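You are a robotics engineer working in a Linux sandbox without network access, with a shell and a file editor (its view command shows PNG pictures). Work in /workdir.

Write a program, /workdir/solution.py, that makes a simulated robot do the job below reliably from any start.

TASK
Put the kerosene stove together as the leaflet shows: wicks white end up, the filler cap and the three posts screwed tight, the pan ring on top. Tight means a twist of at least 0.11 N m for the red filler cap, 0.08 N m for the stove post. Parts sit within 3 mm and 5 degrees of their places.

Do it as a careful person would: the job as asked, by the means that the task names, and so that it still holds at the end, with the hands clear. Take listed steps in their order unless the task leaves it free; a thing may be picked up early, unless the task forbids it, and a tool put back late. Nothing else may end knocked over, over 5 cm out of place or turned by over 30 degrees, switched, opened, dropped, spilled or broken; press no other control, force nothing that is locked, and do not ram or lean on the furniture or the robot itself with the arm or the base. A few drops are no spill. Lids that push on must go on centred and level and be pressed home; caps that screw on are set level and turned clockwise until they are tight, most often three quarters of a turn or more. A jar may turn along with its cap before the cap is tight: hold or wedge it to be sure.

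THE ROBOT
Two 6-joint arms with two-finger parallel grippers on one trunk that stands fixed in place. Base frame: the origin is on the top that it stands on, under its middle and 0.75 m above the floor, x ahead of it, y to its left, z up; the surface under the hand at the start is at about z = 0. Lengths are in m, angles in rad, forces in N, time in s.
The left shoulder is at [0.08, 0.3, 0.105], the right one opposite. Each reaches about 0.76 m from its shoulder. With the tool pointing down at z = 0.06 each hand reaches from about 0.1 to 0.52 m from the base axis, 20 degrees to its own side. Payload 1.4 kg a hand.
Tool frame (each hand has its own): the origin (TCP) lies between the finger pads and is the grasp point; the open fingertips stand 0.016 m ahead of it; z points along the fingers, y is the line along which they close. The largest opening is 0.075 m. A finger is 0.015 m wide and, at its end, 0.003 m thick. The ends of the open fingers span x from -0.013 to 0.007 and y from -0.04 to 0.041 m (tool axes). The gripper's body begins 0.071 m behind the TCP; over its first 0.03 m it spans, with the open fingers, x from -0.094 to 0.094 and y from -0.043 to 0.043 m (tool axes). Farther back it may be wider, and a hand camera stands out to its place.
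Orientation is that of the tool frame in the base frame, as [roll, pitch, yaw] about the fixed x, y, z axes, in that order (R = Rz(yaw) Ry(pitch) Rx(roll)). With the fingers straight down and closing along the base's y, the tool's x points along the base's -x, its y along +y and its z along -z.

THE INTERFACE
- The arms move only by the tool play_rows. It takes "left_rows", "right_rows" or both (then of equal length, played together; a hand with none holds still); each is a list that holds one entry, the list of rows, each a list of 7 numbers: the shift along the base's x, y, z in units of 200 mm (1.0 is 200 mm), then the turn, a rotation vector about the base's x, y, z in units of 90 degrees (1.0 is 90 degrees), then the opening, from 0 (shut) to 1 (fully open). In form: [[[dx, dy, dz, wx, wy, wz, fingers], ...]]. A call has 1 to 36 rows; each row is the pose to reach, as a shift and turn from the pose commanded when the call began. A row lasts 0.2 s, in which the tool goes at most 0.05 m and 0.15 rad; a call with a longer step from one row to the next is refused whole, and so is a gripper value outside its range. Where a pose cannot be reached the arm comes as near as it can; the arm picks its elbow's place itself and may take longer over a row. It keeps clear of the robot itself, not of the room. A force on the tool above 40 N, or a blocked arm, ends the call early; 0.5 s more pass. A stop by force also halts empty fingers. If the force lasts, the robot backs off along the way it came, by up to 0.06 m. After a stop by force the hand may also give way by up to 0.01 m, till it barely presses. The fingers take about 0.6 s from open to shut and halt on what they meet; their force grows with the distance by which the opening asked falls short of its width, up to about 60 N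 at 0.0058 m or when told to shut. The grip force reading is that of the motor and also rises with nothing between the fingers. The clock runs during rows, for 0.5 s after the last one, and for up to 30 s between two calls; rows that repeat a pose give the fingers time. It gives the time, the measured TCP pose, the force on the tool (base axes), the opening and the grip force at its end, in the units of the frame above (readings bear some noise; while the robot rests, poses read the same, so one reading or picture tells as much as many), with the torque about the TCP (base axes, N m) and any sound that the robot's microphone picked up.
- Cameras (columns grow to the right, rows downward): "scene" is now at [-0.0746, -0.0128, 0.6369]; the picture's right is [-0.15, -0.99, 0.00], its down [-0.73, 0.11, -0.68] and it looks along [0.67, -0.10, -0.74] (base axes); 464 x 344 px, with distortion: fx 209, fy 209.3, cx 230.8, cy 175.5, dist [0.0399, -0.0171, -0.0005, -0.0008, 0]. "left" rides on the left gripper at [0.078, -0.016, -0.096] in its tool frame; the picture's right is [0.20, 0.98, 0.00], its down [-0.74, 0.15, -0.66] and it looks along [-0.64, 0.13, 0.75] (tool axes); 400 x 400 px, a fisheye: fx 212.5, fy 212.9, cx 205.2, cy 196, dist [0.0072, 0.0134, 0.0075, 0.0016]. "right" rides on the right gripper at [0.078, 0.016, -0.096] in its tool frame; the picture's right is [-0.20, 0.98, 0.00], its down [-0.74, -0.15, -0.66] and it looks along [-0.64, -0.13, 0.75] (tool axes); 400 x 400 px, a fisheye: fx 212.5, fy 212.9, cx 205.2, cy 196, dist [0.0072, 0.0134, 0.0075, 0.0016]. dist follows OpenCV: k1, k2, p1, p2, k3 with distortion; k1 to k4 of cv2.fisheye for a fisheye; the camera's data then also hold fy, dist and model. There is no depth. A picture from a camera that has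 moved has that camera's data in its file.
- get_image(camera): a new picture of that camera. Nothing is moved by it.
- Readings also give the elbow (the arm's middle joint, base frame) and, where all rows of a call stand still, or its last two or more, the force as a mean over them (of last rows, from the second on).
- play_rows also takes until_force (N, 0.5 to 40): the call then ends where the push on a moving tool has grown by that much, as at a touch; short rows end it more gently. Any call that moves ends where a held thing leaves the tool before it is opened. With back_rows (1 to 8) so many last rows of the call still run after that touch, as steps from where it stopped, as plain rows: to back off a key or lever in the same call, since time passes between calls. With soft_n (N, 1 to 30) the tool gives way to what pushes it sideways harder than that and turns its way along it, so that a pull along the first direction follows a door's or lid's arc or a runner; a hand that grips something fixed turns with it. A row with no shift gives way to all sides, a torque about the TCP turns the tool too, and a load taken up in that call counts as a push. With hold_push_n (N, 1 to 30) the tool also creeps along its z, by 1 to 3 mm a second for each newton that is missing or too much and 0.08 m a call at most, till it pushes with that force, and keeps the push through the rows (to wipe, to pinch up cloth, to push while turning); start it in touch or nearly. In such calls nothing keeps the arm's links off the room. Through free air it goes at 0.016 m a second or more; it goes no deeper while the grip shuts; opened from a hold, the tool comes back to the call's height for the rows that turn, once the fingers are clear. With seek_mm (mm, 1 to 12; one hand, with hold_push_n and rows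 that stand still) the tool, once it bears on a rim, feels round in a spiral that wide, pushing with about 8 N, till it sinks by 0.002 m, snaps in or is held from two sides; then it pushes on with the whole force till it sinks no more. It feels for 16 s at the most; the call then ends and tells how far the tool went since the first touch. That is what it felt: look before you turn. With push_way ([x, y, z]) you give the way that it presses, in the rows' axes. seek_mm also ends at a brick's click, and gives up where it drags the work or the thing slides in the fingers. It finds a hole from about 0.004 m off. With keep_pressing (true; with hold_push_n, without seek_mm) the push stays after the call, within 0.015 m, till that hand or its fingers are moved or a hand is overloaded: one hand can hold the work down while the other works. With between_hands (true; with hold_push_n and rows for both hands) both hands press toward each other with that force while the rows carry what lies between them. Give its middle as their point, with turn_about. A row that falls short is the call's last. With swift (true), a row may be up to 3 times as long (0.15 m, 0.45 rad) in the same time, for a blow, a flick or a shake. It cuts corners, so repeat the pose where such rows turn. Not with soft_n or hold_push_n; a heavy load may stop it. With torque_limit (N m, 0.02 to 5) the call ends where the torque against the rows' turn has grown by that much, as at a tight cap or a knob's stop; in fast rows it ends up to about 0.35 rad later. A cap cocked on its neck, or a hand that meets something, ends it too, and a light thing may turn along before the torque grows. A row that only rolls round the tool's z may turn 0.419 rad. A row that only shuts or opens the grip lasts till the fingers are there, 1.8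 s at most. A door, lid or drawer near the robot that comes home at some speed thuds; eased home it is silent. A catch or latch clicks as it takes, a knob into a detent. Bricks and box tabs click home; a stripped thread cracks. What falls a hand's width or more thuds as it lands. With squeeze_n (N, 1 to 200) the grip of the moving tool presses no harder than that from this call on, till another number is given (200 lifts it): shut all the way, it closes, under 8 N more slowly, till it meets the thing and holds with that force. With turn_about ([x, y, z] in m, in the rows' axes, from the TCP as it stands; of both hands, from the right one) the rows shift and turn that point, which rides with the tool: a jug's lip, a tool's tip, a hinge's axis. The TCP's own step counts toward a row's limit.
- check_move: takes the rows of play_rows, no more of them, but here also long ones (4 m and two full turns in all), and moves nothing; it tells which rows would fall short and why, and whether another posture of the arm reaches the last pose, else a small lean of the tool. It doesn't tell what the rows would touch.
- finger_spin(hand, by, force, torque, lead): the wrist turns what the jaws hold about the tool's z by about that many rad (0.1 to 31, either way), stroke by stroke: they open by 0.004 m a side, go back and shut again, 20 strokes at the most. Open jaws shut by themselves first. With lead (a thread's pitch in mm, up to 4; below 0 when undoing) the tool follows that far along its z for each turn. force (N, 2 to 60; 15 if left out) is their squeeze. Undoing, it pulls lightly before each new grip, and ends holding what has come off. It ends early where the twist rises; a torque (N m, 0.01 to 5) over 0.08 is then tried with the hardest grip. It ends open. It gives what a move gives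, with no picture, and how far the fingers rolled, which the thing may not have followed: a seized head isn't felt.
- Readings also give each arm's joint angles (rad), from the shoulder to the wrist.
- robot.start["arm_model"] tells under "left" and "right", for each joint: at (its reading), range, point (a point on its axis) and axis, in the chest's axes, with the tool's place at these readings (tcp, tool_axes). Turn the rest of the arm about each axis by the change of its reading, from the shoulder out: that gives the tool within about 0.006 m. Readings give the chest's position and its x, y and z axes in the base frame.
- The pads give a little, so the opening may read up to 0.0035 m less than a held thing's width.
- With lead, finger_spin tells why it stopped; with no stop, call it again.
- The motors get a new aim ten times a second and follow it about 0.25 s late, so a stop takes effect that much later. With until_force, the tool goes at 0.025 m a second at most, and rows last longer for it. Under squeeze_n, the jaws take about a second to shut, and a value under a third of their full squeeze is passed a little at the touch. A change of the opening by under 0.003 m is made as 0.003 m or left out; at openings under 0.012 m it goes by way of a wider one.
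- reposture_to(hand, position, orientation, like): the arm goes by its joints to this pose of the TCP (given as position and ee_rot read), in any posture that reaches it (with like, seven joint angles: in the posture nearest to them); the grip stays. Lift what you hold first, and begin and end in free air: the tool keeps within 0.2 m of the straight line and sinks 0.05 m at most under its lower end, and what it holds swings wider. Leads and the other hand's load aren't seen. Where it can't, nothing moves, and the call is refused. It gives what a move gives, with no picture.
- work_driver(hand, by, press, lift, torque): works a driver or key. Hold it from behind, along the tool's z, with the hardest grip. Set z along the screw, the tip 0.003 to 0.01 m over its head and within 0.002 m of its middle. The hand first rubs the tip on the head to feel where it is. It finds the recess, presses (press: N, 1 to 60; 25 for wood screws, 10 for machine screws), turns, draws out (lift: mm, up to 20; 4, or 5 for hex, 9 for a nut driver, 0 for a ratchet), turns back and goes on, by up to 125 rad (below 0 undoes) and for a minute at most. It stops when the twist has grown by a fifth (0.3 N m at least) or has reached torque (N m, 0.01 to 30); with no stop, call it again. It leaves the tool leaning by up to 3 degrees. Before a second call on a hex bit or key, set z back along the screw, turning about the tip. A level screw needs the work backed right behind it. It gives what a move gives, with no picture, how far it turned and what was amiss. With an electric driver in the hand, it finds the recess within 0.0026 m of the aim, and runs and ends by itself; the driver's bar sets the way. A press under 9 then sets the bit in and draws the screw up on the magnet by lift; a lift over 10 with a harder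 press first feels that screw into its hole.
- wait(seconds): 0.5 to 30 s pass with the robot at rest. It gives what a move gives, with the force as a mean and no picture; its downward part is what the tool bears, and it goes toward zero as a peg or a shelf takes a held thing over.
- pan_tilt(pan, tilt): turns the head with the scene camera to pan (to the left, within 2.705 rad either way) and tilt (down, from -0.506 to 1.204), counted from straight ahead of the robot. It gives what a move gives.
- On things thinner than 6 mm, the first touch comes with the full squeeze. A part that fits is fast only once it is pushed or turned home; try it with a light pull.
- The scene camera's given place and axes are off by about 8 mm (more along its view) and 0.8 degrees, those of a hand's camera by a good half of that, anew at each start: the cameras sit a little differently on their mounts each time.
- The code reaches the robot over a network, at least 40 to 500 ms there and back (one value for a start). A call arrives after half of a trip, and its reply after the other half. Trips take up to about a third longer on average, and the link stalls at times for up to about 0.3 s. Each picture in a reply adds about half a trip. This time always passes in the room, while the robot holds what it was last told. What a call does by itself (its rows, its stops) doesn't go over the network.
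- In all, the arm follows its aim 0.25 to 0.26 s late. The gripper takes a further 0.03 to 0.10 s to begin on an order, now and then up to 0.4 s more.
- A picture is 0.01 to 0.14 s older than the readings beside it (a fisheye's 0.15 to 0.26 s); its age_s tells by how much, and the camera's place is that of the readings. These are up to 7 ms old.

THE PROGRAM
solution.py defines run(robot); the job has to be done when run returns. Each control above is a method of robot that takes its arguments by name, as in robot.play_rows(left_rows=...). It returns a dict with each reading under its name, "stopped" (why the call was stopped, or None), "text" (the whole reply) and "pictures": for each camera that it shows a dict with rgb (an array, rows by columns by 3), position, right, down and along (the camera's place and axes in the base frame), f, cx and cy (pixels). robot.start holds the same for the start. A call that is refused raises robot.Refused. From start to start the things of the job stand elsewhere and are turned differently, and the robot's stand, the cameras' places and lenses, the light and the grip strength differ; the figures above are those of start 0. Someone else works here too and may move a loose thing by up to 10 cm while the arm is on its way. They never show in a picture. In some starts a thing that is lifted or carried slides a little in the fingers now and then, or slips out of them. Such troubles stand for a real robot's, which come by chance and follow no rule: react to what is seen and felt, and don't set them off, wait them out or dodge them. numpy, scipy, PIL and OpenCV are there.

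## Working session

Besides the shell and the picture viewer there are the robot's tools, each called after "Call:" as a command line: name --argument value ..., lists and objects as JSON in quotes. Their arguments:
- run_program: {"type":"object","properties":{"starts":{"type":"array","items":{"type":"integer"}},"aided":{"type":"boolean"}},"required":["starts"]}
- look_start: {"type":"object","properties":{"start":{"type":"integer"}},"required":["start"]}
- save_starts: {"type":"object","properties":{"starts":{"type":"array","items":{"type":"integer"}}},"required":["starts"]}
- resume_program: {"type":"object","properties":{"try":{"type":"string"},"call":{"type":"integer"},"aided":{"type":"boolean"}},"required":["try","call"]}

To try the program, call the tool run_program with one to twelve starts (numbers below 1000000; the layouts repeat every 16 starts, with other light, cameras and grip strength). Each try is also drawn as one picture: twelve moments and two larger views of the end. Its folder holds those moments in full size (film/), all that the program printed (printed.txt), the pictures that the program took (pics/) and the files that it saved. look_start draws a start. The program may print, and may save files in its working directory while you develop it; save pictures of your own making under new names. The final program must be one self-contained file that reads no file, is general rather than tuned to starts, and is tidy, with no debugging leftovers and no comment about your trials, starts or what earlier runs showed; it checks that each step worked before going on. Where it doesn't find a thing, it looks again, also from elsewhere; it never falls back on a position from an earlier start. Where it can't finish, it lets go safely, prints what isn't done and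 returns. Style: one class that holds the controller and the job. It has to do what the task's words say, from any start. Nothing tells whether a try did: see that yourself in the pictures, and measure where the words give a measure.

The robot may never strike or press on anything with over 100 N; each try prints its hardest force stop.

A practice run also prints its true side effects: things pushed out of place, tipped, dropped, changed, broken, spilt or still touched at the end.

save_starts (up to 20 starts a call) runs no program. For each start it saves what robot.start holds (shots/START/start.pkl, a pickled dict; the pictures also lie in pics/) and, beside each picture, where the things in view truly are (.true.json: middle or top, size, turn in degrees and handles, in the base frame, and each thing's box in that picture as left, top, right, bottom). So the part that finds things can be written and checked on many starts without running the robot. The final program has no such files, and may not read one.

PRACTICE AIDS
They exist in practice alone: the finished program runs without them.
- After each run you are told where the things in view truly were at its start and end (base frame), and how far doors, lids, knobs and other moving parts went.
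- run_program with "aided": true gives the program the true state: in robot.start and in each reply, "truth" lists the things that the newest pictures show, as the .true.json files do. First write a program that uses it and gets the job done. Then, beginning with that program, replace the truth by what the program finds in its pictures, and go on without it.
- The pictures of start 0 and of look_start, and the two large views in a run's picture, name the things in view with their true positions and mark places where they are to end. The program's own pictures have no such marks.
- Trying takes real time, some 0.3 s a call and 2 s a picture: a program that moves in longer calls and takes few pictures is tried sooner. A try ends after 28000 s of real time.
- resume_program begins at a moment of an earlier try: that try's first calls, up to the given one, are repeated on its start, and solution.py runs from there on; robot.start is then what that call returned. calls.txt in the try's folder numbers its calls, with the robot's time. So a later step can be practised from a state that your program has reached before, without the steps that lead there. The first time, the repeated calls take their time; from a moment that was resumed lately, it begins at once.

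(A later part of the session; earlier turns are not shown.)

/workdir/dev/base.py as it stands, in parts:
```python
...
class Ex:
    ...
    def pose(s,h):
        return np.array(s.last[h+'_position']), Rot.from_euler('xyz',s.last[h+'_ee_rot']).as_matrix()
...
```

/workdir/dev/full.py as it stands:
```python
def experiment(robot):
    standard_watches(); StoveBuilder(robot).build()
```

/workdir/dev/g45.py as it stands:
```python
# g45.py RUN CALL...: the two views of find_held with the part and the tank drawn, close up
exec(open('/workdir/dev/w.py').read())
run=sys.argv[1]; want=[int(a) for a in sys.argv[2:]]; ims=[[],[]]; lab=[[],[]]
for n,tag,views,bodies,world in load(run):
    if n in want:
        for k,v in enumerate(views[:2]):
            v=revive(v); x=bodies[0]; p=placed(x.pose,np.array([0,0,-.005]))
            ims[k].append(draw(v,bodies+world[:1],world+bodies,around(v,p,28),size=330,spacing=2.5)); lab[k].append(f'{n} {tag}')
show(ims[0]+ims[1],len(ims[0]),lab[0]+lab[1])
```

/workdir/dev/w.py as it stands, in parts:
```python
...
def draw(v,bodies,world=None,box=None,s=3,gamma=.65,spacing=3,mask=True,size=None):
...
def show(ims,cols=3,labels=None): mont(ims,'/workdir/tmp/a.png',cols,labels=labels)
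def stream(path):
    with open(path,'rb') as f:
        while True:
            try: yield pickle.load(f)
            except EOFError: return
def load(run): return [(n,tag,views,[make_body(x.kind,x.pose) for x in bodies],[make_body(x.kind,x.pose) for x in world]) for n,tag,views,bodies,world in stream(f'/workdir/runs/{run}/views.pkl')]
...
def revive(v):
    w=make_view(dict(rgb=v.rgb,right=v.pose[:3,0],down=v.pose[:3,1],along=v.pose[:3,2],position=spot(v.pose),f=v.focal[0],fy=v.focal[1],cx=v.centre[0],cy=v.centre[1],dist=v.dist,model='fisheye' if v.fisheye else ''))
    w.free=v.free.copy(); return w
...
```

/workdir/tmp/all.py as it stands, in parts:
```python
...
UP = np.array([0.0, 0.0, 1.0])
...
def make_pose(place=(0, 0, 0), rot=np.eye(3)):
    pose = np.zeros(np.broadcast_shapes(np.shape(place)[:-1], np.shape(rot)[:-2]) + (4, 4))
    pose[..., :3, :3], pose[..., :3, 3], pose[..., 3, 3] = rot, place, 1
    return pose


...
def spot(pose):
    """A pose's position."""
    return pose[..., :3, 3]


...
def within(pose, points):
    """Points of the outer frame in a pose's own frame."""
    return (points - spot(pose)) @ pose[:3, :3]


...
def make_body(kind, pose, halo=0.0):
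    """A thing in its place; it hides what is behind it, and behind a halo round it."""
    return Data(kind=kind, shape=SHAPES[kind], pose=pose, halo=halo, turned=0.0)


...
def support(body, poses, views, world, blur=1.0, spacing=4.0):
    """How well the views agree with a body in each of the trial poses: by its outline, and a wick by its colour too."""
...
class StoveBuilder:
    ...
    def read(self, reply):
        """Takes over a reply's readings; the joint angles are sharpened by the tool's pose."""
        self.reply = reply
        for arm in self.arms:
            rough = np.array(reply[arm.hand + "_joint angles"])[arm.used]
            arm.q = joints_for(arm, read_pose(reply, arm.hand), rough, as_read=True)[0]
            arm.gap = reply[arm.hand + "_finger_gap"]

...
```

```bash
cd /workdir && python3 - <<'EOF'
import pickle,glob,numpy as np
np.set_printoptions(suppress=True,linewidth=200)
R=[r for f in glob.glob('/workdir/tmp/g52_*.pkl') for r in pickle.load(open(f,'rb'))]
for r in R:
    if r['kind'] in('post','cap') or r['kind']=='wick' and r['run'][-1] in '78': print(r['run'][-3:],r['call'],r['kind'],'0:',r['t3',0][0][2],round(r['t3',0][1],2),'| old',r['old',16][0][2],round(r['old',16][1],2),'| t2',r['t2',16][0][2],round(r['t2',16][1],2),'| t3',r['t3',16][0][2],round(r['t3',16][1],2))
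EOF
```

```text
118 38 cap 0: 0.0 0.81 | old 14.8 0.66 | t2 14.8 0.66 | t3 14.7 0.62
118 47 cap 0: 0.0 0.86 | old 15.8 0.58 | t2 15.8 0.58 | t3 15.7 0.61
118 123 wick 0: -0.0 0.84 | old 0.4 0.93 | t2 0.4 0.91 | t3 0.3 0.93
118 162 wick 0: -0.0 0.67 | old 0.5 0.71 | t2 0.5 0.67 | t3 0.5 0.69
118 193 wick 0: -0.0 0.72 | old 0.4 0.77 | t2 0.3 0.8 | t3 0.4 0.77
118 223 wick 0: -0.0 0.63 | old 0.3 0.63 | t2 0.3 0.63 | t3 0.4 0.62
118 252 wick 0: -0.0 0.74 | old 4.1 0.8 | t2 4.1 0.78 | t3 4.1 0.76
118 288 wick 0: 0.0 1.0 | old 14.3 0.83 | t2 14.3 0.83 | t3 14.3 0.83
118 388 post 0: -0.0 0.93 | old 13.2 0.88 | t2 13.2 0.87 | t3 0.2 0.94
118 395 post 0: -0.0 0.89 | old 14.1 0.85 | t2 14.2 0.85 | t3 15.6 0.87
118 402 post 0: -0.1 0.92 | old 12.8 0.86 | t2 12.8 0.86 | t3 11.2 0.87
118 473 post 0: 0.0 0.77 | old 0.1 0.76 | t2 0.1 0.76 | t3 0.1 0.75
118 477 post 0: -0.1 0.86 | old 13.9 0.82 | t2 -0.0 0.86 | t3 0.1 0.84
118 482 post 0: 0.0 0.79 | old 13.0 0.72 | t2 13.0 0.72 | t3 0.1 0.79
118 486 post 0: -0.0 0.81 | old 13.2 0.78 | t2 13.7 0.77 | t3 0.0 0.81
118 533 post 0: -0.0 0.81 | old 12.4 0.72 | t2 0.0 0.81 | t3 0.2 0.81
118 537 post 0: -0.0 0.85 | old 16.0 0.75 | t2 0.3 0.83 | t3 0.2 0.83
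118 541 post 0: -0.0 0.86 | old 12.8 0.81 | t2 0.2 0.85 | t3 0.1 0.85
118 543 post 0: 0.0 0.86 | old 12.9 0.8 | t2 0.0 0.87 | t3 0.0 0.86
118 547 post 0: 0.0 0.87 | old 14.3 0.82 | t2 14.3 0.82 | t3 0.1 0.88
114 38 cap 0: -0.0 0.78 | old 14.8 0.76 | t2 14.9 0.7 | t3 0.2 0.77
114 46 cap 0: 0.0 0.8 | old 15.1 0.71 | t2 15.1 0.71 | t3 0.0 0.8
114 329 post 0: 0.0 0.93 | old 14.5 0.9 | t2 0.9 0.93 | t3 0.9 0.92
114 333 post 0: -0.0 0.87 | old 14.5 0.88 | t2 0.1 0.87 | t3 0.2 0.86
114 339 post 0: 0.0 0.86 | old 14.5 0.84 | t2 14.6 0.83 | t3 14.6 0.83
114 411 post 0: -0.0 0.8 | old 13.1 0.73 | t2 0.1 0.8 | t3 0.1 0.8
114 424 post 0: 0.0 0.85 | old 16.0 0.81 | t2 16.0 0.81 | t3 1.4 0.85
114 434 post 0: -0.0 0.83 | old 13.3 0.8 | t2 0.1 0.84 | t3 0.0 0.85
114 448 post 0: -0.0 0.87 | old 13.1 0.84 | t2 13.1 0.84 | t3 0.1 0.88
114 451 post 0: 0.0 0.83 | old 13.2 0.81 | t2 0.1 0.83 | t3 0.0 0.83
114 457 post 0: 0.0 0.85 | old 12.9 0.81 | t2 0.2 0.87 | t3 0.1 0.86
114 462 post 0: 0.0 0.82 | old 13.2 0.79 | t2 13.1 0.8 | t3 13.1 0.79
114 465 post 0: -0.0 0.86 | old 14.2 0.82 | t2 14.2 0.82 | t3 14.6 0.82
114 474 post 0: -0.0 0.83 | old 13.0 0.8 | t2 13.0 0.79 | t3 13.1 0.8
114 477 post 0: -0.0 0.85 | old 13.0 0.82 | t2 -0.0 0.86 | t3 0.0 0.86
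114 481 post 0: 0.1 0.84 | old 13.0 0.79 | t2 12.9 0.78 | t3 13.0 0.79
114 493 post 0: -0.1 0.81 | old 12.6 0.77 | t2 0.2 0.81 | t3 0.4 0.81
114 497 post 0: -0.0 0.86 | old 14.2 0.82 | t2 0.0 0.86 | t3 0.0 0.88
114 501 post 0: -0.1 0.84 | old 11.0 0.84 | t2 1.7 0.85 | t3 1.7 0.86
114 549 post 0: 0.0 0.86 | old 8.3 0.83 | t2 8.0 0.83 | t3 0.0 0.87
114 557 post 0: 0.0 0.86 | old 12.5 0.82 | t2 0.1 0.86 | t3 0.1 0.87
114 564 post 0: 0.0 0.87 | old 15.9 0.82 | t2 15.4 0.82 | t3 0.0 0.88
114 570 post 0: 0.0 0.88 | old 12.2 0.84 | t2 12.2 0.84 | t3 0.2 0.89
117 38 cap 0: -0.0 0.88 | old 15.9 0.44 | t2 15.9 0.44 | t3 16.0 0.42
117 46 cap 0: -0.0 1.0 | old 15.9 0.67 | t2 15.9 0.67 | t3 0.0 0.98
117 109 wick 0: 0.0 1.0 | old 16.0 0.89 | t2 16.0 0.89 | t3 16.0 0.88
117 151 wick 0: -0.0 0.85 | old 0.4 0.8 | t2 0.4 0.8 | t3 0.4 0.8
117 181 wick 0: -0.0 0.86 | old 2.1 0.85 | t2 2.1 0.85 | t3 2.2 0.83
117 214 wick 0: 0.0 0.83 | old 3.3 0.94 | t2 3.3 0.94 | t3 3.3 0.94
117 249 wick 0: 0.0 0.82 | old 16.0 0.92 | t2 16.0 0.92 | t3 16.0 0.83
117 353 post 0: -0.0 0.81 | old 14.0 0.8 | t2 0.0 0.84 | t3 0.0 0.84
117 358 post 0: 0.0 0.83 | old 13.9 0.78 | t2 13.9 0.78 | t3 13.9 0.79
117 429 post 0: -20.6 0.94 | old 17.4 0.86 | t2 -12.7 0.92 | t3 -13.6 0.91
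117 436 post 0: -0.1 0.57 | old 15.9 0.57 | t2 16.2 0.57 | t3 -10.7 0.92
117 442 post 0: 0.2 0.63 | old 15.2 0.61 | t2 15.5 0.62 | t3 15.3 0.62
117 445 post 0: -0.1 0.64 | old 14.7 0.63 | t2 14.7 0.63 | t3 15.0 0.63
117 453 post 0: -0.1 0.62 | old 14.5 0.6 | t2 14.6 0.6 | t3 14.8 0.6
117 513 post 0: -0.0 0.94 | old 12.6 0.89 | t2 12.6 0.89 | t3 0.1 0.93
117 516 post 0: 0.0 0.93 | old 13.4 0.89 | t2 13.4 0.89 | t3 0.1 0.93
117 520 post 0: 0.3 0.92 | old 14.6 0.91 | t2 14.6 0.91 | t3 14.5 0.9
112 41 cap 0: -0.0 0.88 | old 15.2 0.78 | t2 15.2 0.78 | t3 14.7 0.68
112 53 cap 0: -0.0 0.92 | old 15.8 0.67 | t2 15.8 0.67 | t3 15.8 0.67
112 362 post 0: -0.0 0.86 | old 15.3 0.83 | t2 -0.0 0.86 | t3 0.7 0.87
112 368 post 0: -0.0 0.94 | old 15.5 0.89 | t2 0.1 0.93 | t3 0.0 0.94
112 372 post 0: 0.1 0.9 | old 15.5 0.87 | t2 15.5 0.87 | t3 15.5 0.87
112 443 post 0: 0.0 0.83 | old 13.2 0.8 | t2 0.3 0.84 | t3 0.2 0.84
112 449 post 0: 0.0 0.86 | old 13.5 0.84 | t2 0.1 0.86 | t3 0.0 0.86
112 453 post 0: -0.1 0.85 | old 13.8 0.78 | t2 -0.0 0.84 | t3 0.0 0.83
112 461 post 0: -0.0 0.83 | old 13.3 0.81 | t2 13.3 0.81 | t3 0.2 0.83
112 507 post 0: -0.4 0.84 | old 15.9 0.83 | t2 15.9 0.83 | t3 -0.0 0.82
112 516 post 0: -0.0 0.81 | old 15.7 0.79 | t2 -0.3 0.83 | t3 -0.3 0.84
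112 520 post 0: 0.0 0.85 | old 15.6 0.81 | t2 0.1 0.85 | t3 0.2 0.84
112 528 post 0: -0.0 0.82 | old 14.6 0.78 | t2 -0.0 0.82 | t3 0.0 0.81
112 533 post 0: -0.0 0.88 | old 15.2 0.86 | t2 0.0 0.87 | t3 0.0 0.87
```

```bash
cd /workdir && cat src/e_find.py | sed -n 1,100p; python3 dev/g45.py 027_start117 429 436 445 453
```

```text
# Finding things

BOARD_LEVEL = 0.009
RACK_LEVEL = 0.027
CERTAIN = 0.4
SYMMETRY = {"post": 60 * DEG, "ring": 120 * DEG}


def board_grid(step):
    """Places on the work top within reach of the arms."""
    return grid((AXES[0], 0.27, step), (AXES[1], 0.52, step))[:, :3] + [0.37, 0, 0]


def find_tank(view, yaw=0.0, span=np.pi):
    """The tank as the scene camera shows it: a green ring round a burner, broken by its neck, studs and lever."""
    red, green, blue = cv2.GaussianBlur(view.rgb, (0, 0), 1).transpose(2, 0, 1)
    paint = np.clip((green - 1.05 * red) / (green + 10) * 5, 0, 1) * (green > 0.85 * blue)
    places = board_grid(0.006) + BOARD_LEVEL * UP
    ring = np.linspace(0, 2 * np.pi, 24, endpoint=False)
    top, burner, beside = [sample(paint, project(view, places[:, None] + polar(r, ring, z))).mean(1)
                           for r, z in ((0.102, 0.058), (0.045, 0.1), (0.15, 0.03))]
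    score = top - burner - beside
    if score.max() < 0.2:
        return None
    tank = make_body("tank", yawed(yaw, places[score.argmax()]))
    tank.pose = best_pose(tank, moved(tank.pose, flat_grid(0.016, 0.002)), [view], [], 0.7, 2)
    trials = tank.pose @ yawed(np.arange(-span, span, 2 * DEG))
    unpainted = np.vstack([NECK + polar(0.006, ring[::3]), LEVER, *(STUDS + polar(0.004, ring[::6, None]))])
    fittings = placed(trials, unpainted)
    open_to_view = ~hidden(fittings.reshape(-1, 3) + 0.002 * UP, spot(view.pose), [tank]).reshape(len(trials), -1)
    tank.pose = trials[((0.5 - sample(paint, project(view, fittings))) * open_to_view).sum(1).argmax()]
    tank.pose = best_yaw(tank, [view], 8 * DEG, 2)
    fit([view], [tank], [spread(), spread(0.005, rise=0.005, yaw=0.05)], [], (2, 1.5, 1.5))
    tank.pose[2, 3] = BOARD_LEVEL
    return tank


def best_yaw(body, views, span, spacing):
    """A body's pose, turned about its own axis so that the views agree best with it."""
    trials = [make_body(body.kind, body.pose @ yawed(angle)) for angle in np.arange(-span, span, 2 * DEG)]
    scores = [sum(agreement(view, *shown(trial, view, [], spacing), np.eye(4)[None], 0.7)[0] for view in views)
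              for trial in trials]
    return trials[np.argmax(scores)].pose


def register(view, marks, others, span):
    """Corrects a camera's pose, off by up to the given angle, by the tank and other marks; tells whether it could."""
    right, down = np.pad(view.pose[:3, :2].T, ((0, 0), (3, 0)))
    moves = grid((right, span, 0.5 * DEG), (down, span, 0.5 * DEG), (AXES[2], 0.1 * span, 0.01))
    marks = [Data(**vars(mark)) for mark in marks]
    world = marks + others
    spreads = [spread(0.12 * span, 0.4 * span), spread()] + [spread(0.0004, 0.002, yaw=0.06)] * (len(marks) - 1)
    view.pose = best_camera(view, moved(view.pose, moves), 2 * (moves ** 2).sum(1) / span ** 2, marks, world, 1.2, 6)
    fit([view], marks, spreads, world, (5, 4, 3, 3, 2))
    angles = np.arange(-2 * span, 2.01 * span, 0.5 * DEG)
    round_tank = marks[0].pose @ yawed(angles) @ inverse(marks[0].pose)
    view.pose = best_camera(view, round_tank @ view.pose, 3 * (angles / span) ** 2, marks, world, 0.8, 3)
    fit([view], marks, spreads, world, (3, 2, 2, 1.5, 1.5))
    return view.matched > max(45, 0.5 * view.visible)


def scan(kind, views, world, places, rot=np.eye(3), blur=1.5):
    """For each place, how well the views agree with a part there that is upright, or turned as given."""
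    score = np.zeros(len(places))
    tiles = np.round(places[:, :2] / (0.053 * blur)) @ [1, 100]
    for tile in np.unique(tiles):
        mine = tiles == tile
        body = make_body(kind, make_pose(places[mine].mean(0), rot))
        count = 20
        for view in views:
            points, ways = shown(body, view, world, 5 + 70 * body.shape.radius)
            visible = in_sight(view, points).sum()
            if visible > 0.3 * len(points):
                score[mine] += agreement(view, points, ways, make_pose(places[mine] - spot(body.pose)), blur)
                count += visible
        score[mine] /= count ** 0.75
    return score


def scan_wicks(views, world, places):
    """For each place, how clearly the views show an upright wick there: a brass tube with an end that isn't brass."""
    total, count = np.zeros(len(places)), 0.12 * len(views)
    for view in views:
        low, high, tip = [sample(view.brass, project(view, places + z * UP)) for z in (0.032, 0.044, 0.058)]
        seen = in_sight(view, places + 0.04 * UP) & ~hidden(places + 0.04 * UP, spot(view.pose), world)
        total += seen * np.minimum(low, high) * (1 - tip)
        count += seen
    return total / count


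def certainty(body, views, world):
    """How clearly the views show a part where it is believed to be; from CERTAIN on, it is there."""
    if body.kind == "wick":
        seen, counts = np.zeros(2), np.ones(2)
        for view in views:
            points, brass = wick_probes(body, view, world)
            nearness = 0.15 ** 2 / ((points - spot(view.pose)) ** 2).sum(1)
            weights = np.array([brass, ~brass]) * in_sight(view, points) * nearness
```

View /workdir/tmp/a.png

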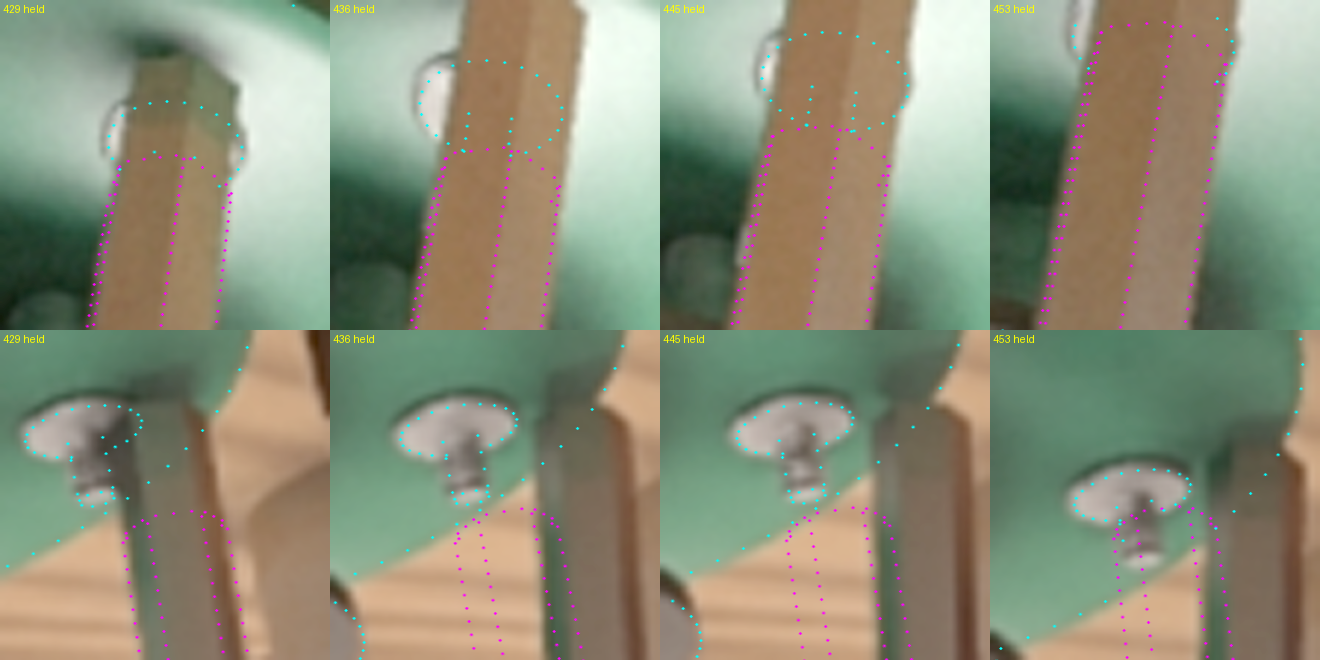

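```bash
cd /workdir && cat > dev/g54.py <<'EOF'
# g54.py TAG RUN...: support along a slide, from the found pose and from one 16 mm too high
exec(open('/workdir/dev/w.py').read())
cv2.setNumThreads(1)
def full(v):
    w=revive(v); w.grain=v.grain.astype(np.float32); w.pose=v.pose; return w
S=np.arange(0,.0281,.0005); out=[]
for run in sys.argv[2:]:
    for i,p in enumerate(stream(f'/workdir/tmp/held_{run}.pkl')):
        if p['kind']=='wick' and i%2: continue
        V=[full(v) for v in p['views']]; W=[make_body(*x) for x in p['world']]; r=dict(run=run,call=p['call'],kind=p['kind'],n=p['n'],z=within(p['tank'],spot(p['found']))[2])
        for up in (0,.016):
            b=make_body(p['kind'],p['found']@make_pose(up*UP))
            r[up]=np.array([support(b,b.pose@make_pose(-np.outer(S,UP)),[v],W,1.0,2.0) for v in V])
        out.append(r)
pickle.dump(out,open(f'/workdir/tmp/g54_{sys.argv[1]}.pkl','wb'))
EOF
(OMP_NUM_THREADS=1 timeout 560 python3 dev/g54.py a 027_start11{2,3,4,5,6,7} &  OMP_NUM_THREADS=1 timeout 560 python3 dev/g54.py b 027_start1{18,19,24,25,26}; wait); cat > dev/g55.py <<'EOF'
import pickle,glob,numpy as np
np.set_printoptions(suppress=True,linewidth=200,precision=1)
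R=[r for f in glob.glob('/workdir/tmp/g54_*.pkl') for r in pickle.load(open(f,'rb'))]
S=np.arange(0,28.1,.5)
for kind in ('cap','wick','narrow','wide','spreader','post','shield','ring'):
    X=[r for r in R if r['kind']==kind and not (r['run'][-3:]=='117' and 420<r['call']<460)]
    false=np.array([r[0].sum(0)[S>=4].max()-r[0].sum(0)[S<4].max() for r in X])
    F=[r for r in X if r['n']==0]
    true=np.array([r[.016].sum(0)[S>=4].max()-r[.016].sum(0)[S<4].max() for r in F]); at=np.array([S[r[.016].sum(0).argmax()] for r in F])
    print(kind,len(X),len(F),'false gain',np.percentile(false,[50,90,99,100]),'true gain',np.percentile(true,[0,5,20,50]),'found within 2mm',(np.abs(at-16)<2).mean().round(2))
for r in R:
    if r['run'][-3:]=='117' and 420<r['call']<460: print(r['call'],r[0][:,::4]-r[0][:,:1])
EOF
python3 dev/g55.py
```

```text
cap 34 11 false gain [-30.6 -19.  -15.4 -15.2] true gain [15.  16.  22.7 27.8] found within 2mm 1.0
wick 111 34 false gain [-4.3 -1.5 -0.1  0.3] true gain [20.3 22.9 27.8 35.9] found within 2mm 0.71
narrow 27 11 false gain [-70.6 -58.5 -48.5 -47.6] true gain [ 72.9  75.5  79.1 110.9] found within 2mm 1.0
wide 27 11 false gain [-57.5 -39.4 -25.1 -24.2] true gain [49.9 50.6 51.6 56.8] found within 2mm 1.0
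spreader 32 11 false gain [-59.8 -48.7 -36.6 -35.5] true gain [71.1 77.7 84.4 89.6] found within 2mm 1.0
post 121 33 false gain [-10.8  -1.5   3.3   5.2] true gain [24.6 30.9 37.  40.5] found within 2mm 1.0
shield 30 10 false gain [-39.1 -17.6  -7.7  -5.5] true gain [22.1 22.7 38.  52.9] found within 2mm 1.0
ring 35 10 false gain [-158.9 -119.4  -82.9  -78.3] true gain [239.4 245.7 255.  289.9] found within 2mm 1.0
429 [[ 0.   3.   7.2 11.7 12.8 15.3 16.8 18.1 21.3 27.  34.1 33.3 30.6 30.1 27.4]
 [ 0.   2.8  5.7  8.7 11.6 14.6 17.8 21.1 23.8 27.7 31.  26.7 23.8 23.9 21.6]]
436 [[  0.    2.3   7.    7.9  11.1  14.1  16.4  16.8  20.5  25.9  25.9  27.4  28.8  29.   29.6]
 [  0.   -0.5   0.3   1.1   0.5   1.3   4.3   5.5   5.5   8.6   8.3   2.5  -1.   -5.1 -10.2]]
442 [[  0.    1.7   5.3   5.4   7.2   8.5   9.8  11.7  16.   19.3  19.6  20.6  20.8  19.6  16.2]
 [  0.   -1.8  -3.   -2.7  -2.3  -1.4  -1.9  -2.3  -2.9  -1.1   2.1  -2.3  -8.3 -11.9 -17.7]]
445 [[  0.    1.7   5.4   6.2   7.2   8.5  11.1  13.6  16.5  19.8  18.7  19.6  19.2  17.8  14.2]
 [  0.   -2.1  -1.9  -0.7  -0.6  -0.1   1.    1.6   1.8   6.4   5.8  -0.4  -4.6  -8.8 -14. ]]
453 [[  0.   -0.1  -0.    0.1   0.1   0.6   2.1   0.9   1.1  -0.4  -3.6  -6.   -9.6 -13.9 -18. ]
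 [  0.    0.1   0.5   2.3   1.9   1.2  -0.1  -0.1  -4.5  -9.1 -11.7 -15.1 -16.7 -18.5 -20.6]]
```

```bash
cd /workdir && cat > dev/g56.py <<'EOF'
import glob,re,numpy as np,collections
D=collections.defaultdict(list)
for f in sorted(glob.glob('/workdir/runs/*/log.txt')):
    r=f.split('/')[-2]
    if int(r[:3]) not in (13,15,16,26,27): continue
    kind=None; last=None
    for l in open(f):
        m=re.search(r'=== PICK (\w+)',l)
        if m: kind=m[1]; continue
        m=re.match(r"\[(\d+)\] find_held .*?\[\((\d+), (\d+)\), \((\d+), (\d+)\)\]",l)
        if m: last=(r,int(m[1]),int(m[2]),int(m[3]),int(m[4]),int(m[5]))
        m=re.match(r"\[(\d+)\] put calls",l)
        if m and last and last[1]==int(m[1]): D[kind].append(last)
for k,X in D.items():
    X.sort(key=lambda x:x[4]/max(x[5],1)); print(k,len(X),[f'{x[0][:3]}/{x[0][9:]}:{x[1]} own {x[2]}/{x[3]} side {x[4]}/{x[5]}' for x in X[:5]])
EOF
python3 dev/g56.py; grep -n "find_held" dev/harness.py dev/full.py | cut -c1-240
```

```text
cap 61 ['013/20:49 own 27/30 side 6/14', '026/104:48 own 43/43 side 8/15', '015/34:47 own 35/37 side 10/18', '013/24:46 own 34/35 side 6/10', '015/41:43 own 37/38 side 8/13']
wick 334 ['013/18:109 own 0/0 side 0/0', '013/20:138 own 1/1 side 0/0', '013/20:167 own 2/2 side 0/0', '013/29:170 own 3/4 side 0/1', '015/32:143 own 1/3 side 0/0']
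narrow 52 ['016/60:277 own 128/137 side 21/52', '013/21:289 own 135/168 side 42/77', '015/32:270 own 120/158 side 46/74', '016/59:357 own 130/146 side 28/45', '027/112:297 own 120/152 side 37/58']
wide 52 ['015/44:323 own 181/222 side 21/72', '013/27:274 own 189/217 side 33/79', '016/58:346 own 141/183 side 24/54', '016/62:299 own 125/155 side 48/105', '027/124:308 own 120/137 side 24/52']
spreader 52 ['027/125:383 own 57/64 side 35/45', '013/27:301 own 65/70 side 38/48', '013/28:387 own 61/66 side 40/50', '015/44:358 own 59/65 side 40/49', '026/110:391 own 59/67 side 36/44']
post 154 ['026/101:613 own 51/172 side 35/114', '027/117:453 own 160/197 side 49/137', '026/102:571 own 169/191 side 83/143', '027/115:546 own 175/186 side 82/133', '015/41:531 own 177/191 side 87/141']
shield 47 ['015/32:585 own 78/171 side 20/109', '015/38:667 own 99/132 side 43/107', '026/107:600 own 119/158 side 35/79', '015/34:758 own 101/149 side 45/100', '015/32:636 own 150/191 side 49/104']
ring 45 ['015/32:717 own 111/174 side 102/252', '013/27:624 own 121/161 side 111/254', '013/17:625 own 106/156 side 118/239', '026/103:633 own 130/190 side 121/245', '013/28:732 own 101/166 side 121/243']
dev/harness.py:96:    watch('find_held', lambda b, r, arm, *a: (regs(), [(v.matched, v.visible) for v in r], 'at', rel(b, arm.held.pose), 'pinch', mm(np.r_[within(arm.grip, PINCH), 0, 0, 0])[:3], truth_near(b, arm.held)[:5], keep_views(b, '
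```

```bash
cd /workdir && grep -n "" runs/026_start101/log.txt | awk -F'[][]' '$2>=585 && $2<=660' | cut -c1-230 | head -50; tail -12 runs/026_start101/printed.txt | cut -c1-200; cat dev/harness.py | sed -n 60,125p | cut -c1-260
```

```text
371:[588] settle calls 10 cpu 0.0 [-0.  -0.5 -0.1 -0.3  1.3 -1.5]
372:[590] find_held calls 2 cpu 1.4 ('reg 335/478 428/596', [(63, 172), (39, 129)], 'at', array([-45.1, -78.8,  81.6,   1.2,  -0.4,  48.6]), 'pinch', array([ -4. ,   5. , 124.1]), '', '')
373:[590] settle calls 0 cpu 0.0 [-0.2 -0.3 -0.   0.4  0.8 -1.4]
374:[592] glide calls 1 cpu 0.0 ('right', True, array([-1.5, -3.8, -8.1, -1.8,  1.4, -0. ]))
375:[594] find_held calls 2 cpu 1.3 ('reg 324/429 429/587', [(42, 173), (36, 118)], 'at', array([-48.2, -86.7,  56. ,  -0.8,   2.1,  49.7]), 'pinch', array([ -4.1,   5.6, 125.3]), '', '')
376:[595] glide calls 1 cpu 0.0 ('right', True, array([ -0.8,  -2. , -12.5,  -2.1,   1.8,   0.1]))
377:[597] find_held calls 2 cpu 1.4 ('reg 351/461 412/591', [(66, 177), (34, 125)], 'at', array([-51.2, -87.3,  75.1,  -1.3,   3.3,  50.2]), 'pinch', array([ -1.8,   6.4, 125.1]), '', '')
378:[598] glide calls 1 cpu 0.0 ('right', True, array([-0.9, -1.6, -6.2, -1. ,  1.1, -0.1]))
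379:[606] settle calls 8 cpu 0.0 [-0.7 -0.2 -0.2 -0.1  0.5 -0.1]
380:[608] find_held calls 2 cpu 1.6 ('reg 354/488 439/595', [(72, 179), (38, 124)], 'at', array([-44.9, -78.8,  81.4,   0.4,  -0.7,  49.6]), 'pinch', array([ -0.2,   6.9, 125. ]), '', '')
381:[609] settle calls 1 cpu 0.0 [ 0.3 -0.   0.8  0.2  0.1 -0.7]
382:[611] glide calls 1 cpu 0.0 ('right', True, array([ 1.1, -1.1, -4.6, -1.1,  0.5, -0. ]))
383:[613] find_held calls 2 cpu 1.5 ('reg 336/466 421/583', [(51, 172), (35, 114)], 'at', array([-44.9, -79.9,  61.1,  -0.3,   0.1,  50. ]), 'pinch', array([  1.8,   7.2, 125.1]), '', '')
384:[613] put calls 184 cpu 26.8 ('t', 1378.5)
385:[614] travel calls 1 cpu 0.1 ('left', array([ 0.7, -0.5, -0.3]), 't', 1385.6)
386:[615] stroke calls 1 cpu 0.0 (True, 60, '', 60, 'gap', 0.0143, array([-0.1,  1.8, -1.4, -0.4,  0.4]), 't', 1389.1)
387:[616]   !! play_rows {'heard': 'thud'}
388:[617] PRINT the right hand has lost its grip on the post
389:[618] set_fingers calls 1 cpu 0.0 ('right', 'gap', 0.0281, 0.0)
390:[619] lift calls 1 cpu 0.0 ('right', 0.04, 'z', 0.241)
391:[620] travel calls 1 cpu 0.0 ('right', array([-0.6, -0.7, -0.1]), 't', 1407.7)
392:[622] find_stove calls 3 cpu 0.4 (array([316.8,  18.9,   9. ,   0. ,   0. ,  -1.5]), 'reg 336/473 188/273')
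393:[622] === PICK post right score 1.70 pitch 50 az 49 50 sweep 120 [-45.  -77.9  61.1] t 1407.7
394:[623] travel calls 1 cpu 0.1 ('right', array([ 1. ,  1.3, -3.2]), 't', 1413.5)
395:[624] picked cert 0.02 [-39.3 -86.5  61.1   0.   -0.   46.2] gap 0.04  
396:[624] PRINT the post isn't where it was
397:[625] travel calls 1 cpu 0.0 ('right', array([-1.3, -0.5, -2.7]), 't', 1417.8)
398:[627] find_stove calls 3 cpu 0.4 (array([317.4,  18.8,   9. ,   0. ,   0. ,  -1.5]), 'reg 330/472 209/297')
399:[628] travel calls 1 cpu 0.0 ('right', array([-1. ,  2.1,  3.8]), 't', 1423.0)
400:[630] PRINT the post isn't at its site
401:[630] SEAT post reg 318/472 339/458 cert 0.01 [ 0.9 -1.9  0.1  0.1  0.1 28.6]  mine [317.4  18.8  -1.5] t 1423.0 
402:[631] travel calls 1 cpu 0.0 ('right', array([ 0.6,  0.8, -2.1]), 't', 1428.3)
403:[633] travel calls 1 cpu 0.0 ('right', array([ 2.7, -1. , -1. ]), 't', 1431.4)
404:[635] travel calls 1 cpu 0.0 ('right', array([-2.7, -1.4, -1. ]), 't', 1435.3)
405:[636] travel calls 1 cpu 0.1 ('left', array([ 2. , -0. , -4.1]), 't', 1439.2)
406:[638] travel calls 1 cpu 0.0 ('right', array([ 0.1, -0.2,  0.8]), 't', 1442.5)
407:[639] look_for calls 9 cpu 1.8 [('post', array([249.2, 504. ,  -0. ,  -0. ,  -0. ,  -0.5]))]
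408:[639] === PICK post left score 0.99 pitch 50 az -2 -50 sweep 60 [249.2 504.   -0. ] t 1442.5
409:[640] travel calls 1 cpu 0.1 ('left', array([-1.6,  1.2,  3.1]), 't', 1453.1)
410:[641] picked cert 0.17 [258.6 477.1  -0.7   0.5  -0.   -7.2] gap 0.0397  
411:[641] PRINT the post isn't where it was
412:[642] set_fingers calls 1 cpu 0.0 ('left', 'gap', 0.0397, 0.1)
413:[643] lift calls 1 cpu 0.0 ('left', 0.04, 'z', 0.224)
414:[644] travel calls 1 cpu 0.0 ('left', array([-1.2,  1. ,  0. ]), 't', 1461.4)
415:[645] travel calls 1 cpu 0.0 ('right', array([-2. ,  0.4, -1.4]), 't', 1464.5)
416:[647] find_stove calls 4 cpu 0.4 (array([316.9,  18.6,   9. ,   0. ,   0. ,  -1.4]), 'reg 327/464 210/297')
417:[648] travel calls 1 cpu 0.0 ('left', array([ 0.9, -0.8, -2.4]), 't', 1469.4)
418:[650] travel calls 1 cpu 0.0 ('left', array([0.9, 0.8, 0.1]), 't', 1472.5)
419:[652] travel calls 1 cpu 0.0 ('left', array([ 0. ,  1.3, -1.3]), 't', 1476.0)
420:[654] travel calls 1 cpu 0.0 ('left', array([-1.7, -0.4,  0.8]), 't', 1479.7)
the right hand has lost its grip on the post
the post isn't where it was
the post isn't at its site
the post isn't where it was
the post isn't where it was
the post isn't where it was
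the post isn't where it was
the post isn't where it was
Stopped: the post can't be fitted. Not fitted: post, heat shield, pan ring.
calls 735 pics 232 real 3620 cpu 147 MB 327
def rel(b, pose): return mm(move_between(np.eye(4), inverse(b.tank.pose) @ pose))
def truth_near(b, body):
    T = b.robot.truth or []; tank = [t for t in T if t['name'] == 'stove tank']
    T = [t for t in T if NAMES.get(t['name']) == body.kind]
    if not T or not tank: return ''
    c = np.array(tank[0]['centre'][:2]); t = min(T, key=lambda t: np.linalg.norm(t['centre'][:2] - c - within(b.tank.pose, spot(body.pose))[:2]))
    return 'TRUE', ((t['centre'][:2] - c) * 1000).round(), round(t['foot_top_z'][0] * 1000 - 9), 'tilt', t['tilt'], 'yaw', t['yaw'], 'tank', c, tank[0]['yaw']
def standard_watches():
    G = globals(); R = []
    def wrap(name, after):
        f = G[name]
        def g(*a, **k):
            r = f(*a, **k); after(r, *a, **k); return r
        G[name] = g
    wrap('register', lambda r, view, *a: R.append('%s%d/%d' % ('' if r else 'UNSURE', view.matched, view.visible)))
    def regs(): out = 'reg ' + ' '.join(R[-4:]); R.clear(); return out
    C = []
    wrap('certainty', lambda r, body, views, world: C.append((r, views, body.pose)))
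    G['print'] = lambda *a, **k: (say('PRINT', *a), __import__('builtins').print(*a, **k))
    watch('travel', lambda b, r, arm, goal: (arm.hand, mm(move_between(goal, tool_pose(arm)))[:3], 't', b.robot.last['time_s']))
    watch('glide', lambda b, r, arm, goal, *a, **k: (arm.hand, r, mm(move_between(goal, tool_pose(arm)))))
    watch('lift', lambda b, r, arm, h: (arm.hand, round(h, 3), 'z', spot(tool_pose(arm))[2].round(3)))
    watch('settle', lambda b, r, arm, goal, point, *a: mm(move_between(goal @ make_pose(point), tool_pose(arm) @ make_pose(point))))
    watch('set_fingers', lambda b, r, arm, *a, **k: (arm.hand, 'gap', arm.gap, b.robot.last[arm.hand + '_grasp_force']))
    watch('stroke', lambda b, r, P, *a, **k: (not b.reply['stopped'], round(b.reply[P.arm.hand + '_moment'][2] * 100), 'F' if 'torque_limit' in k else '' if 'swift' in k else 'X', round(P.body.turned / DEG), 'gap', P.arm.gap, mm(move_between(b.tank.pose @ rais
    watch('survey', lambda b, r, v: [(x.kind, rel(b, x.pose)[:2]) for x in b.loose if x.kind != 'rack'])
    watch('look_for', lambda b, r, kind, p, n: [(x.kind, rel(b, x.pose)) for x in b.loose if x.kind == kind])
    watch('review', lambda b, r, p: [(x.kind, rel(b, x.pose)[:2]) for x in b.loose if x.shape.radius > .025])
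    watch('find_stove', lambda b, r: (mm(move_between(np.eye(4), b.tank.pose)), regs()))
    f = StoveBuilder.pick
    def pick(b, P):
        x = P.body; say('=== PICK', x.kind, P.arm.hand, 'score %.2f' % P.score, 'pitch %.0f' % (np.arccos(-P.grip[2, 2]) / DEG), 'az', az(x.pose @ P.turn @ P.grip), az(P.site @ P.grip), 'sweep', round(P.sweep / DEG), rel(b, x.pose)[:3], 't', b.robot.last['time
        try: f(b, P)
        finally:
            if C: say('picked', 'cert %.2f' % C[-1][0], rel(b, x.pose), 'gap', P.arm.gap, truth_near(b, x)[:5], keep_views(b, 'pick', C[-1][1], [x]))
    StoveBuilder.pick = pick
    watch('find_held', lambda b, r, arm, *a: (regs(), [(v.matched, v.visible) for v in r], 'at', rel(b, arm.held.pose), 'pinch', mm(np.r_[within(arm.grip, PINCH), 0, 0, 0])[:3], truth_near(b, arm.held)[:5], keep_views(b, 'held', r, [arm.held])))
    watch('put', lambda b, r, P: ('t', b.robot.last['time_s']))
    g = StoveBuilder.check_seat
    def seat(b, P):
        C.clear(); S = b.tank.pose @ raised(P.site, HOLDS[P.body.kind].seat)
        try: return g(b, P)
        finally:
            if C: say('SEAT', P.body.kind, regs(), 'cert %.2f' % C[-1][0], mm(move_between(S, C[-1][2])), truth_near(b, P.body), 'mine', mm(move_between(np.eye(4), b.tank.pose))[[0, 1, 5]], 't', b.robot.last['time_s'], keep_views(b, 'seat', C[-1][1], [P.body])
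    StoveBuilder.check_seat = seat
    m = StoveBuilder.mount
    def mount(b, kind, site): checkpoint(b, 'step%d' % len(b.fitted)); m(b, kind, site)
    StoveBuilder.mount = mount
```

```bash
cd /workdir && python3 dev/g45.py 026_start101 $(grep "find_held" runs/026_start101/log.txt | awk -F'[][]' '$2>=590 && $2<=613 {print $2}' | tail -4)
```

```text
(no output)
```

View /workdir/tmp/a.png

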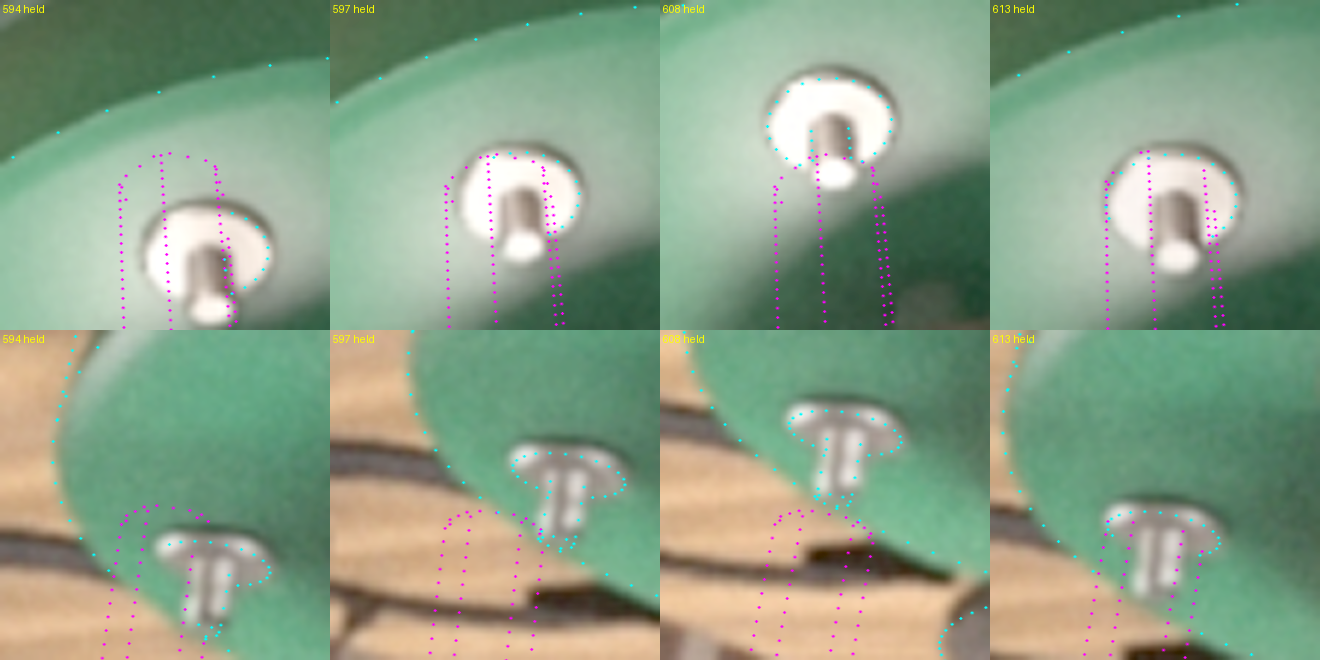

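```bash
cd /workdir && grep "PICK post\|find_held\|!!" runs/026_start101/log.txt | awk -F'[][]' '$2>=380 && $2<=480' | cut -c1-220 | head -20; cat > dev/g57.py <<'EOF'
exec(open('/workdir/dev/w.py').read())
run=sys.argv[1]; want=[int(a) for a in sys.argv[2:]]; ims=[]; lab=[]
for n,tag,views,bodies,world in load(run):
    if n in want:
        for k,v in enumerate(views[:2]):
            v=revive(v); ims.append(draw(v,bodies,world+bodies,None,size=500,spacing=4)); lab.append(f'{n} {tag}')
show(ims,2,lab)
EOF
python3 dev/g57.py 026_start101 $(grep "find_held" runs/026_start101/log.txt | awk -F'[][]' '$2>=425 && $2<=613 {print $2}' | sed -n '1p;$p')
```

```text
[384] find_held calls 2 cpu 1.7 ('reg 337/473 388/443 384/439 351/485', [(149, 171), (114, 144)], 'at', array([-45.3,  78.8,  82.6,  -0.6,   0.7,  59.9]), 'pinch', array([ -0.5,  -0.5, 124.9]), '', '')
[390] find_held calls 2 cpu 1.7 ('reg 381/437 345/465', [(152, 170), (118, 142)], 'at', array([-44.2,  78.5,  69.3,   0.1,  -0.3,  60.1]), 'pinch', array([  0.9,  -0.6, 124.2]), '', '')
[416]   !! play_rows {'stopped': 'stopped in row 17 (right hand): the torque grew by the amount asked; the commanded pose is now the measured one', 'stopped in row 17 (right hand)': 'the torque grew by the amount asked; 
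[424] === PICK post right score 1.51 pitch 50 az 57 50 sweep 120 [169.   -3.2  -0. ] t 1081.1
[436] find_held calls 2 cpu 1.5 ('reg 449/612 348/537 355/535 428/608', [(85, 175), (41, 118)], 'at', array([-28. , -44.5, 116.3,   4.9,  -6.4,  50.7]), 'pinch', array([ -5.1,  -0.1, 125.4]), '', '')
[449] find_held calls 2 cpu 1.4 ('reg 347/492 405/599', [(64, 168), (36, 137)], 'at', array([-32. , -53.8, 107.4,   6.1, -16.2,  54.3]), 'pinch', array([ -7.7,  -0.1, 125.6]), '', '')
[462] find_held calls 2 cpu 1.4 ('reg 385/528 420/600', [(54, 166), (36, 135)], 'at', array([-35. , -59. , 105.4,   5.7, -14.1,  55.1]), 'pinch', array([ -7.4,  -0.2, 125. ]), '', '')
[475] find_held calls 2 cpu 1.5 ('reg 383/533 423/606', [(58, 166), (28, 132)], 'at', array([-39.4, -66.7,  99.8,   4. , -12.3,  56.3]), 'pinch', array([ -7.8,  -0.3, 125.7]), '', '')
```

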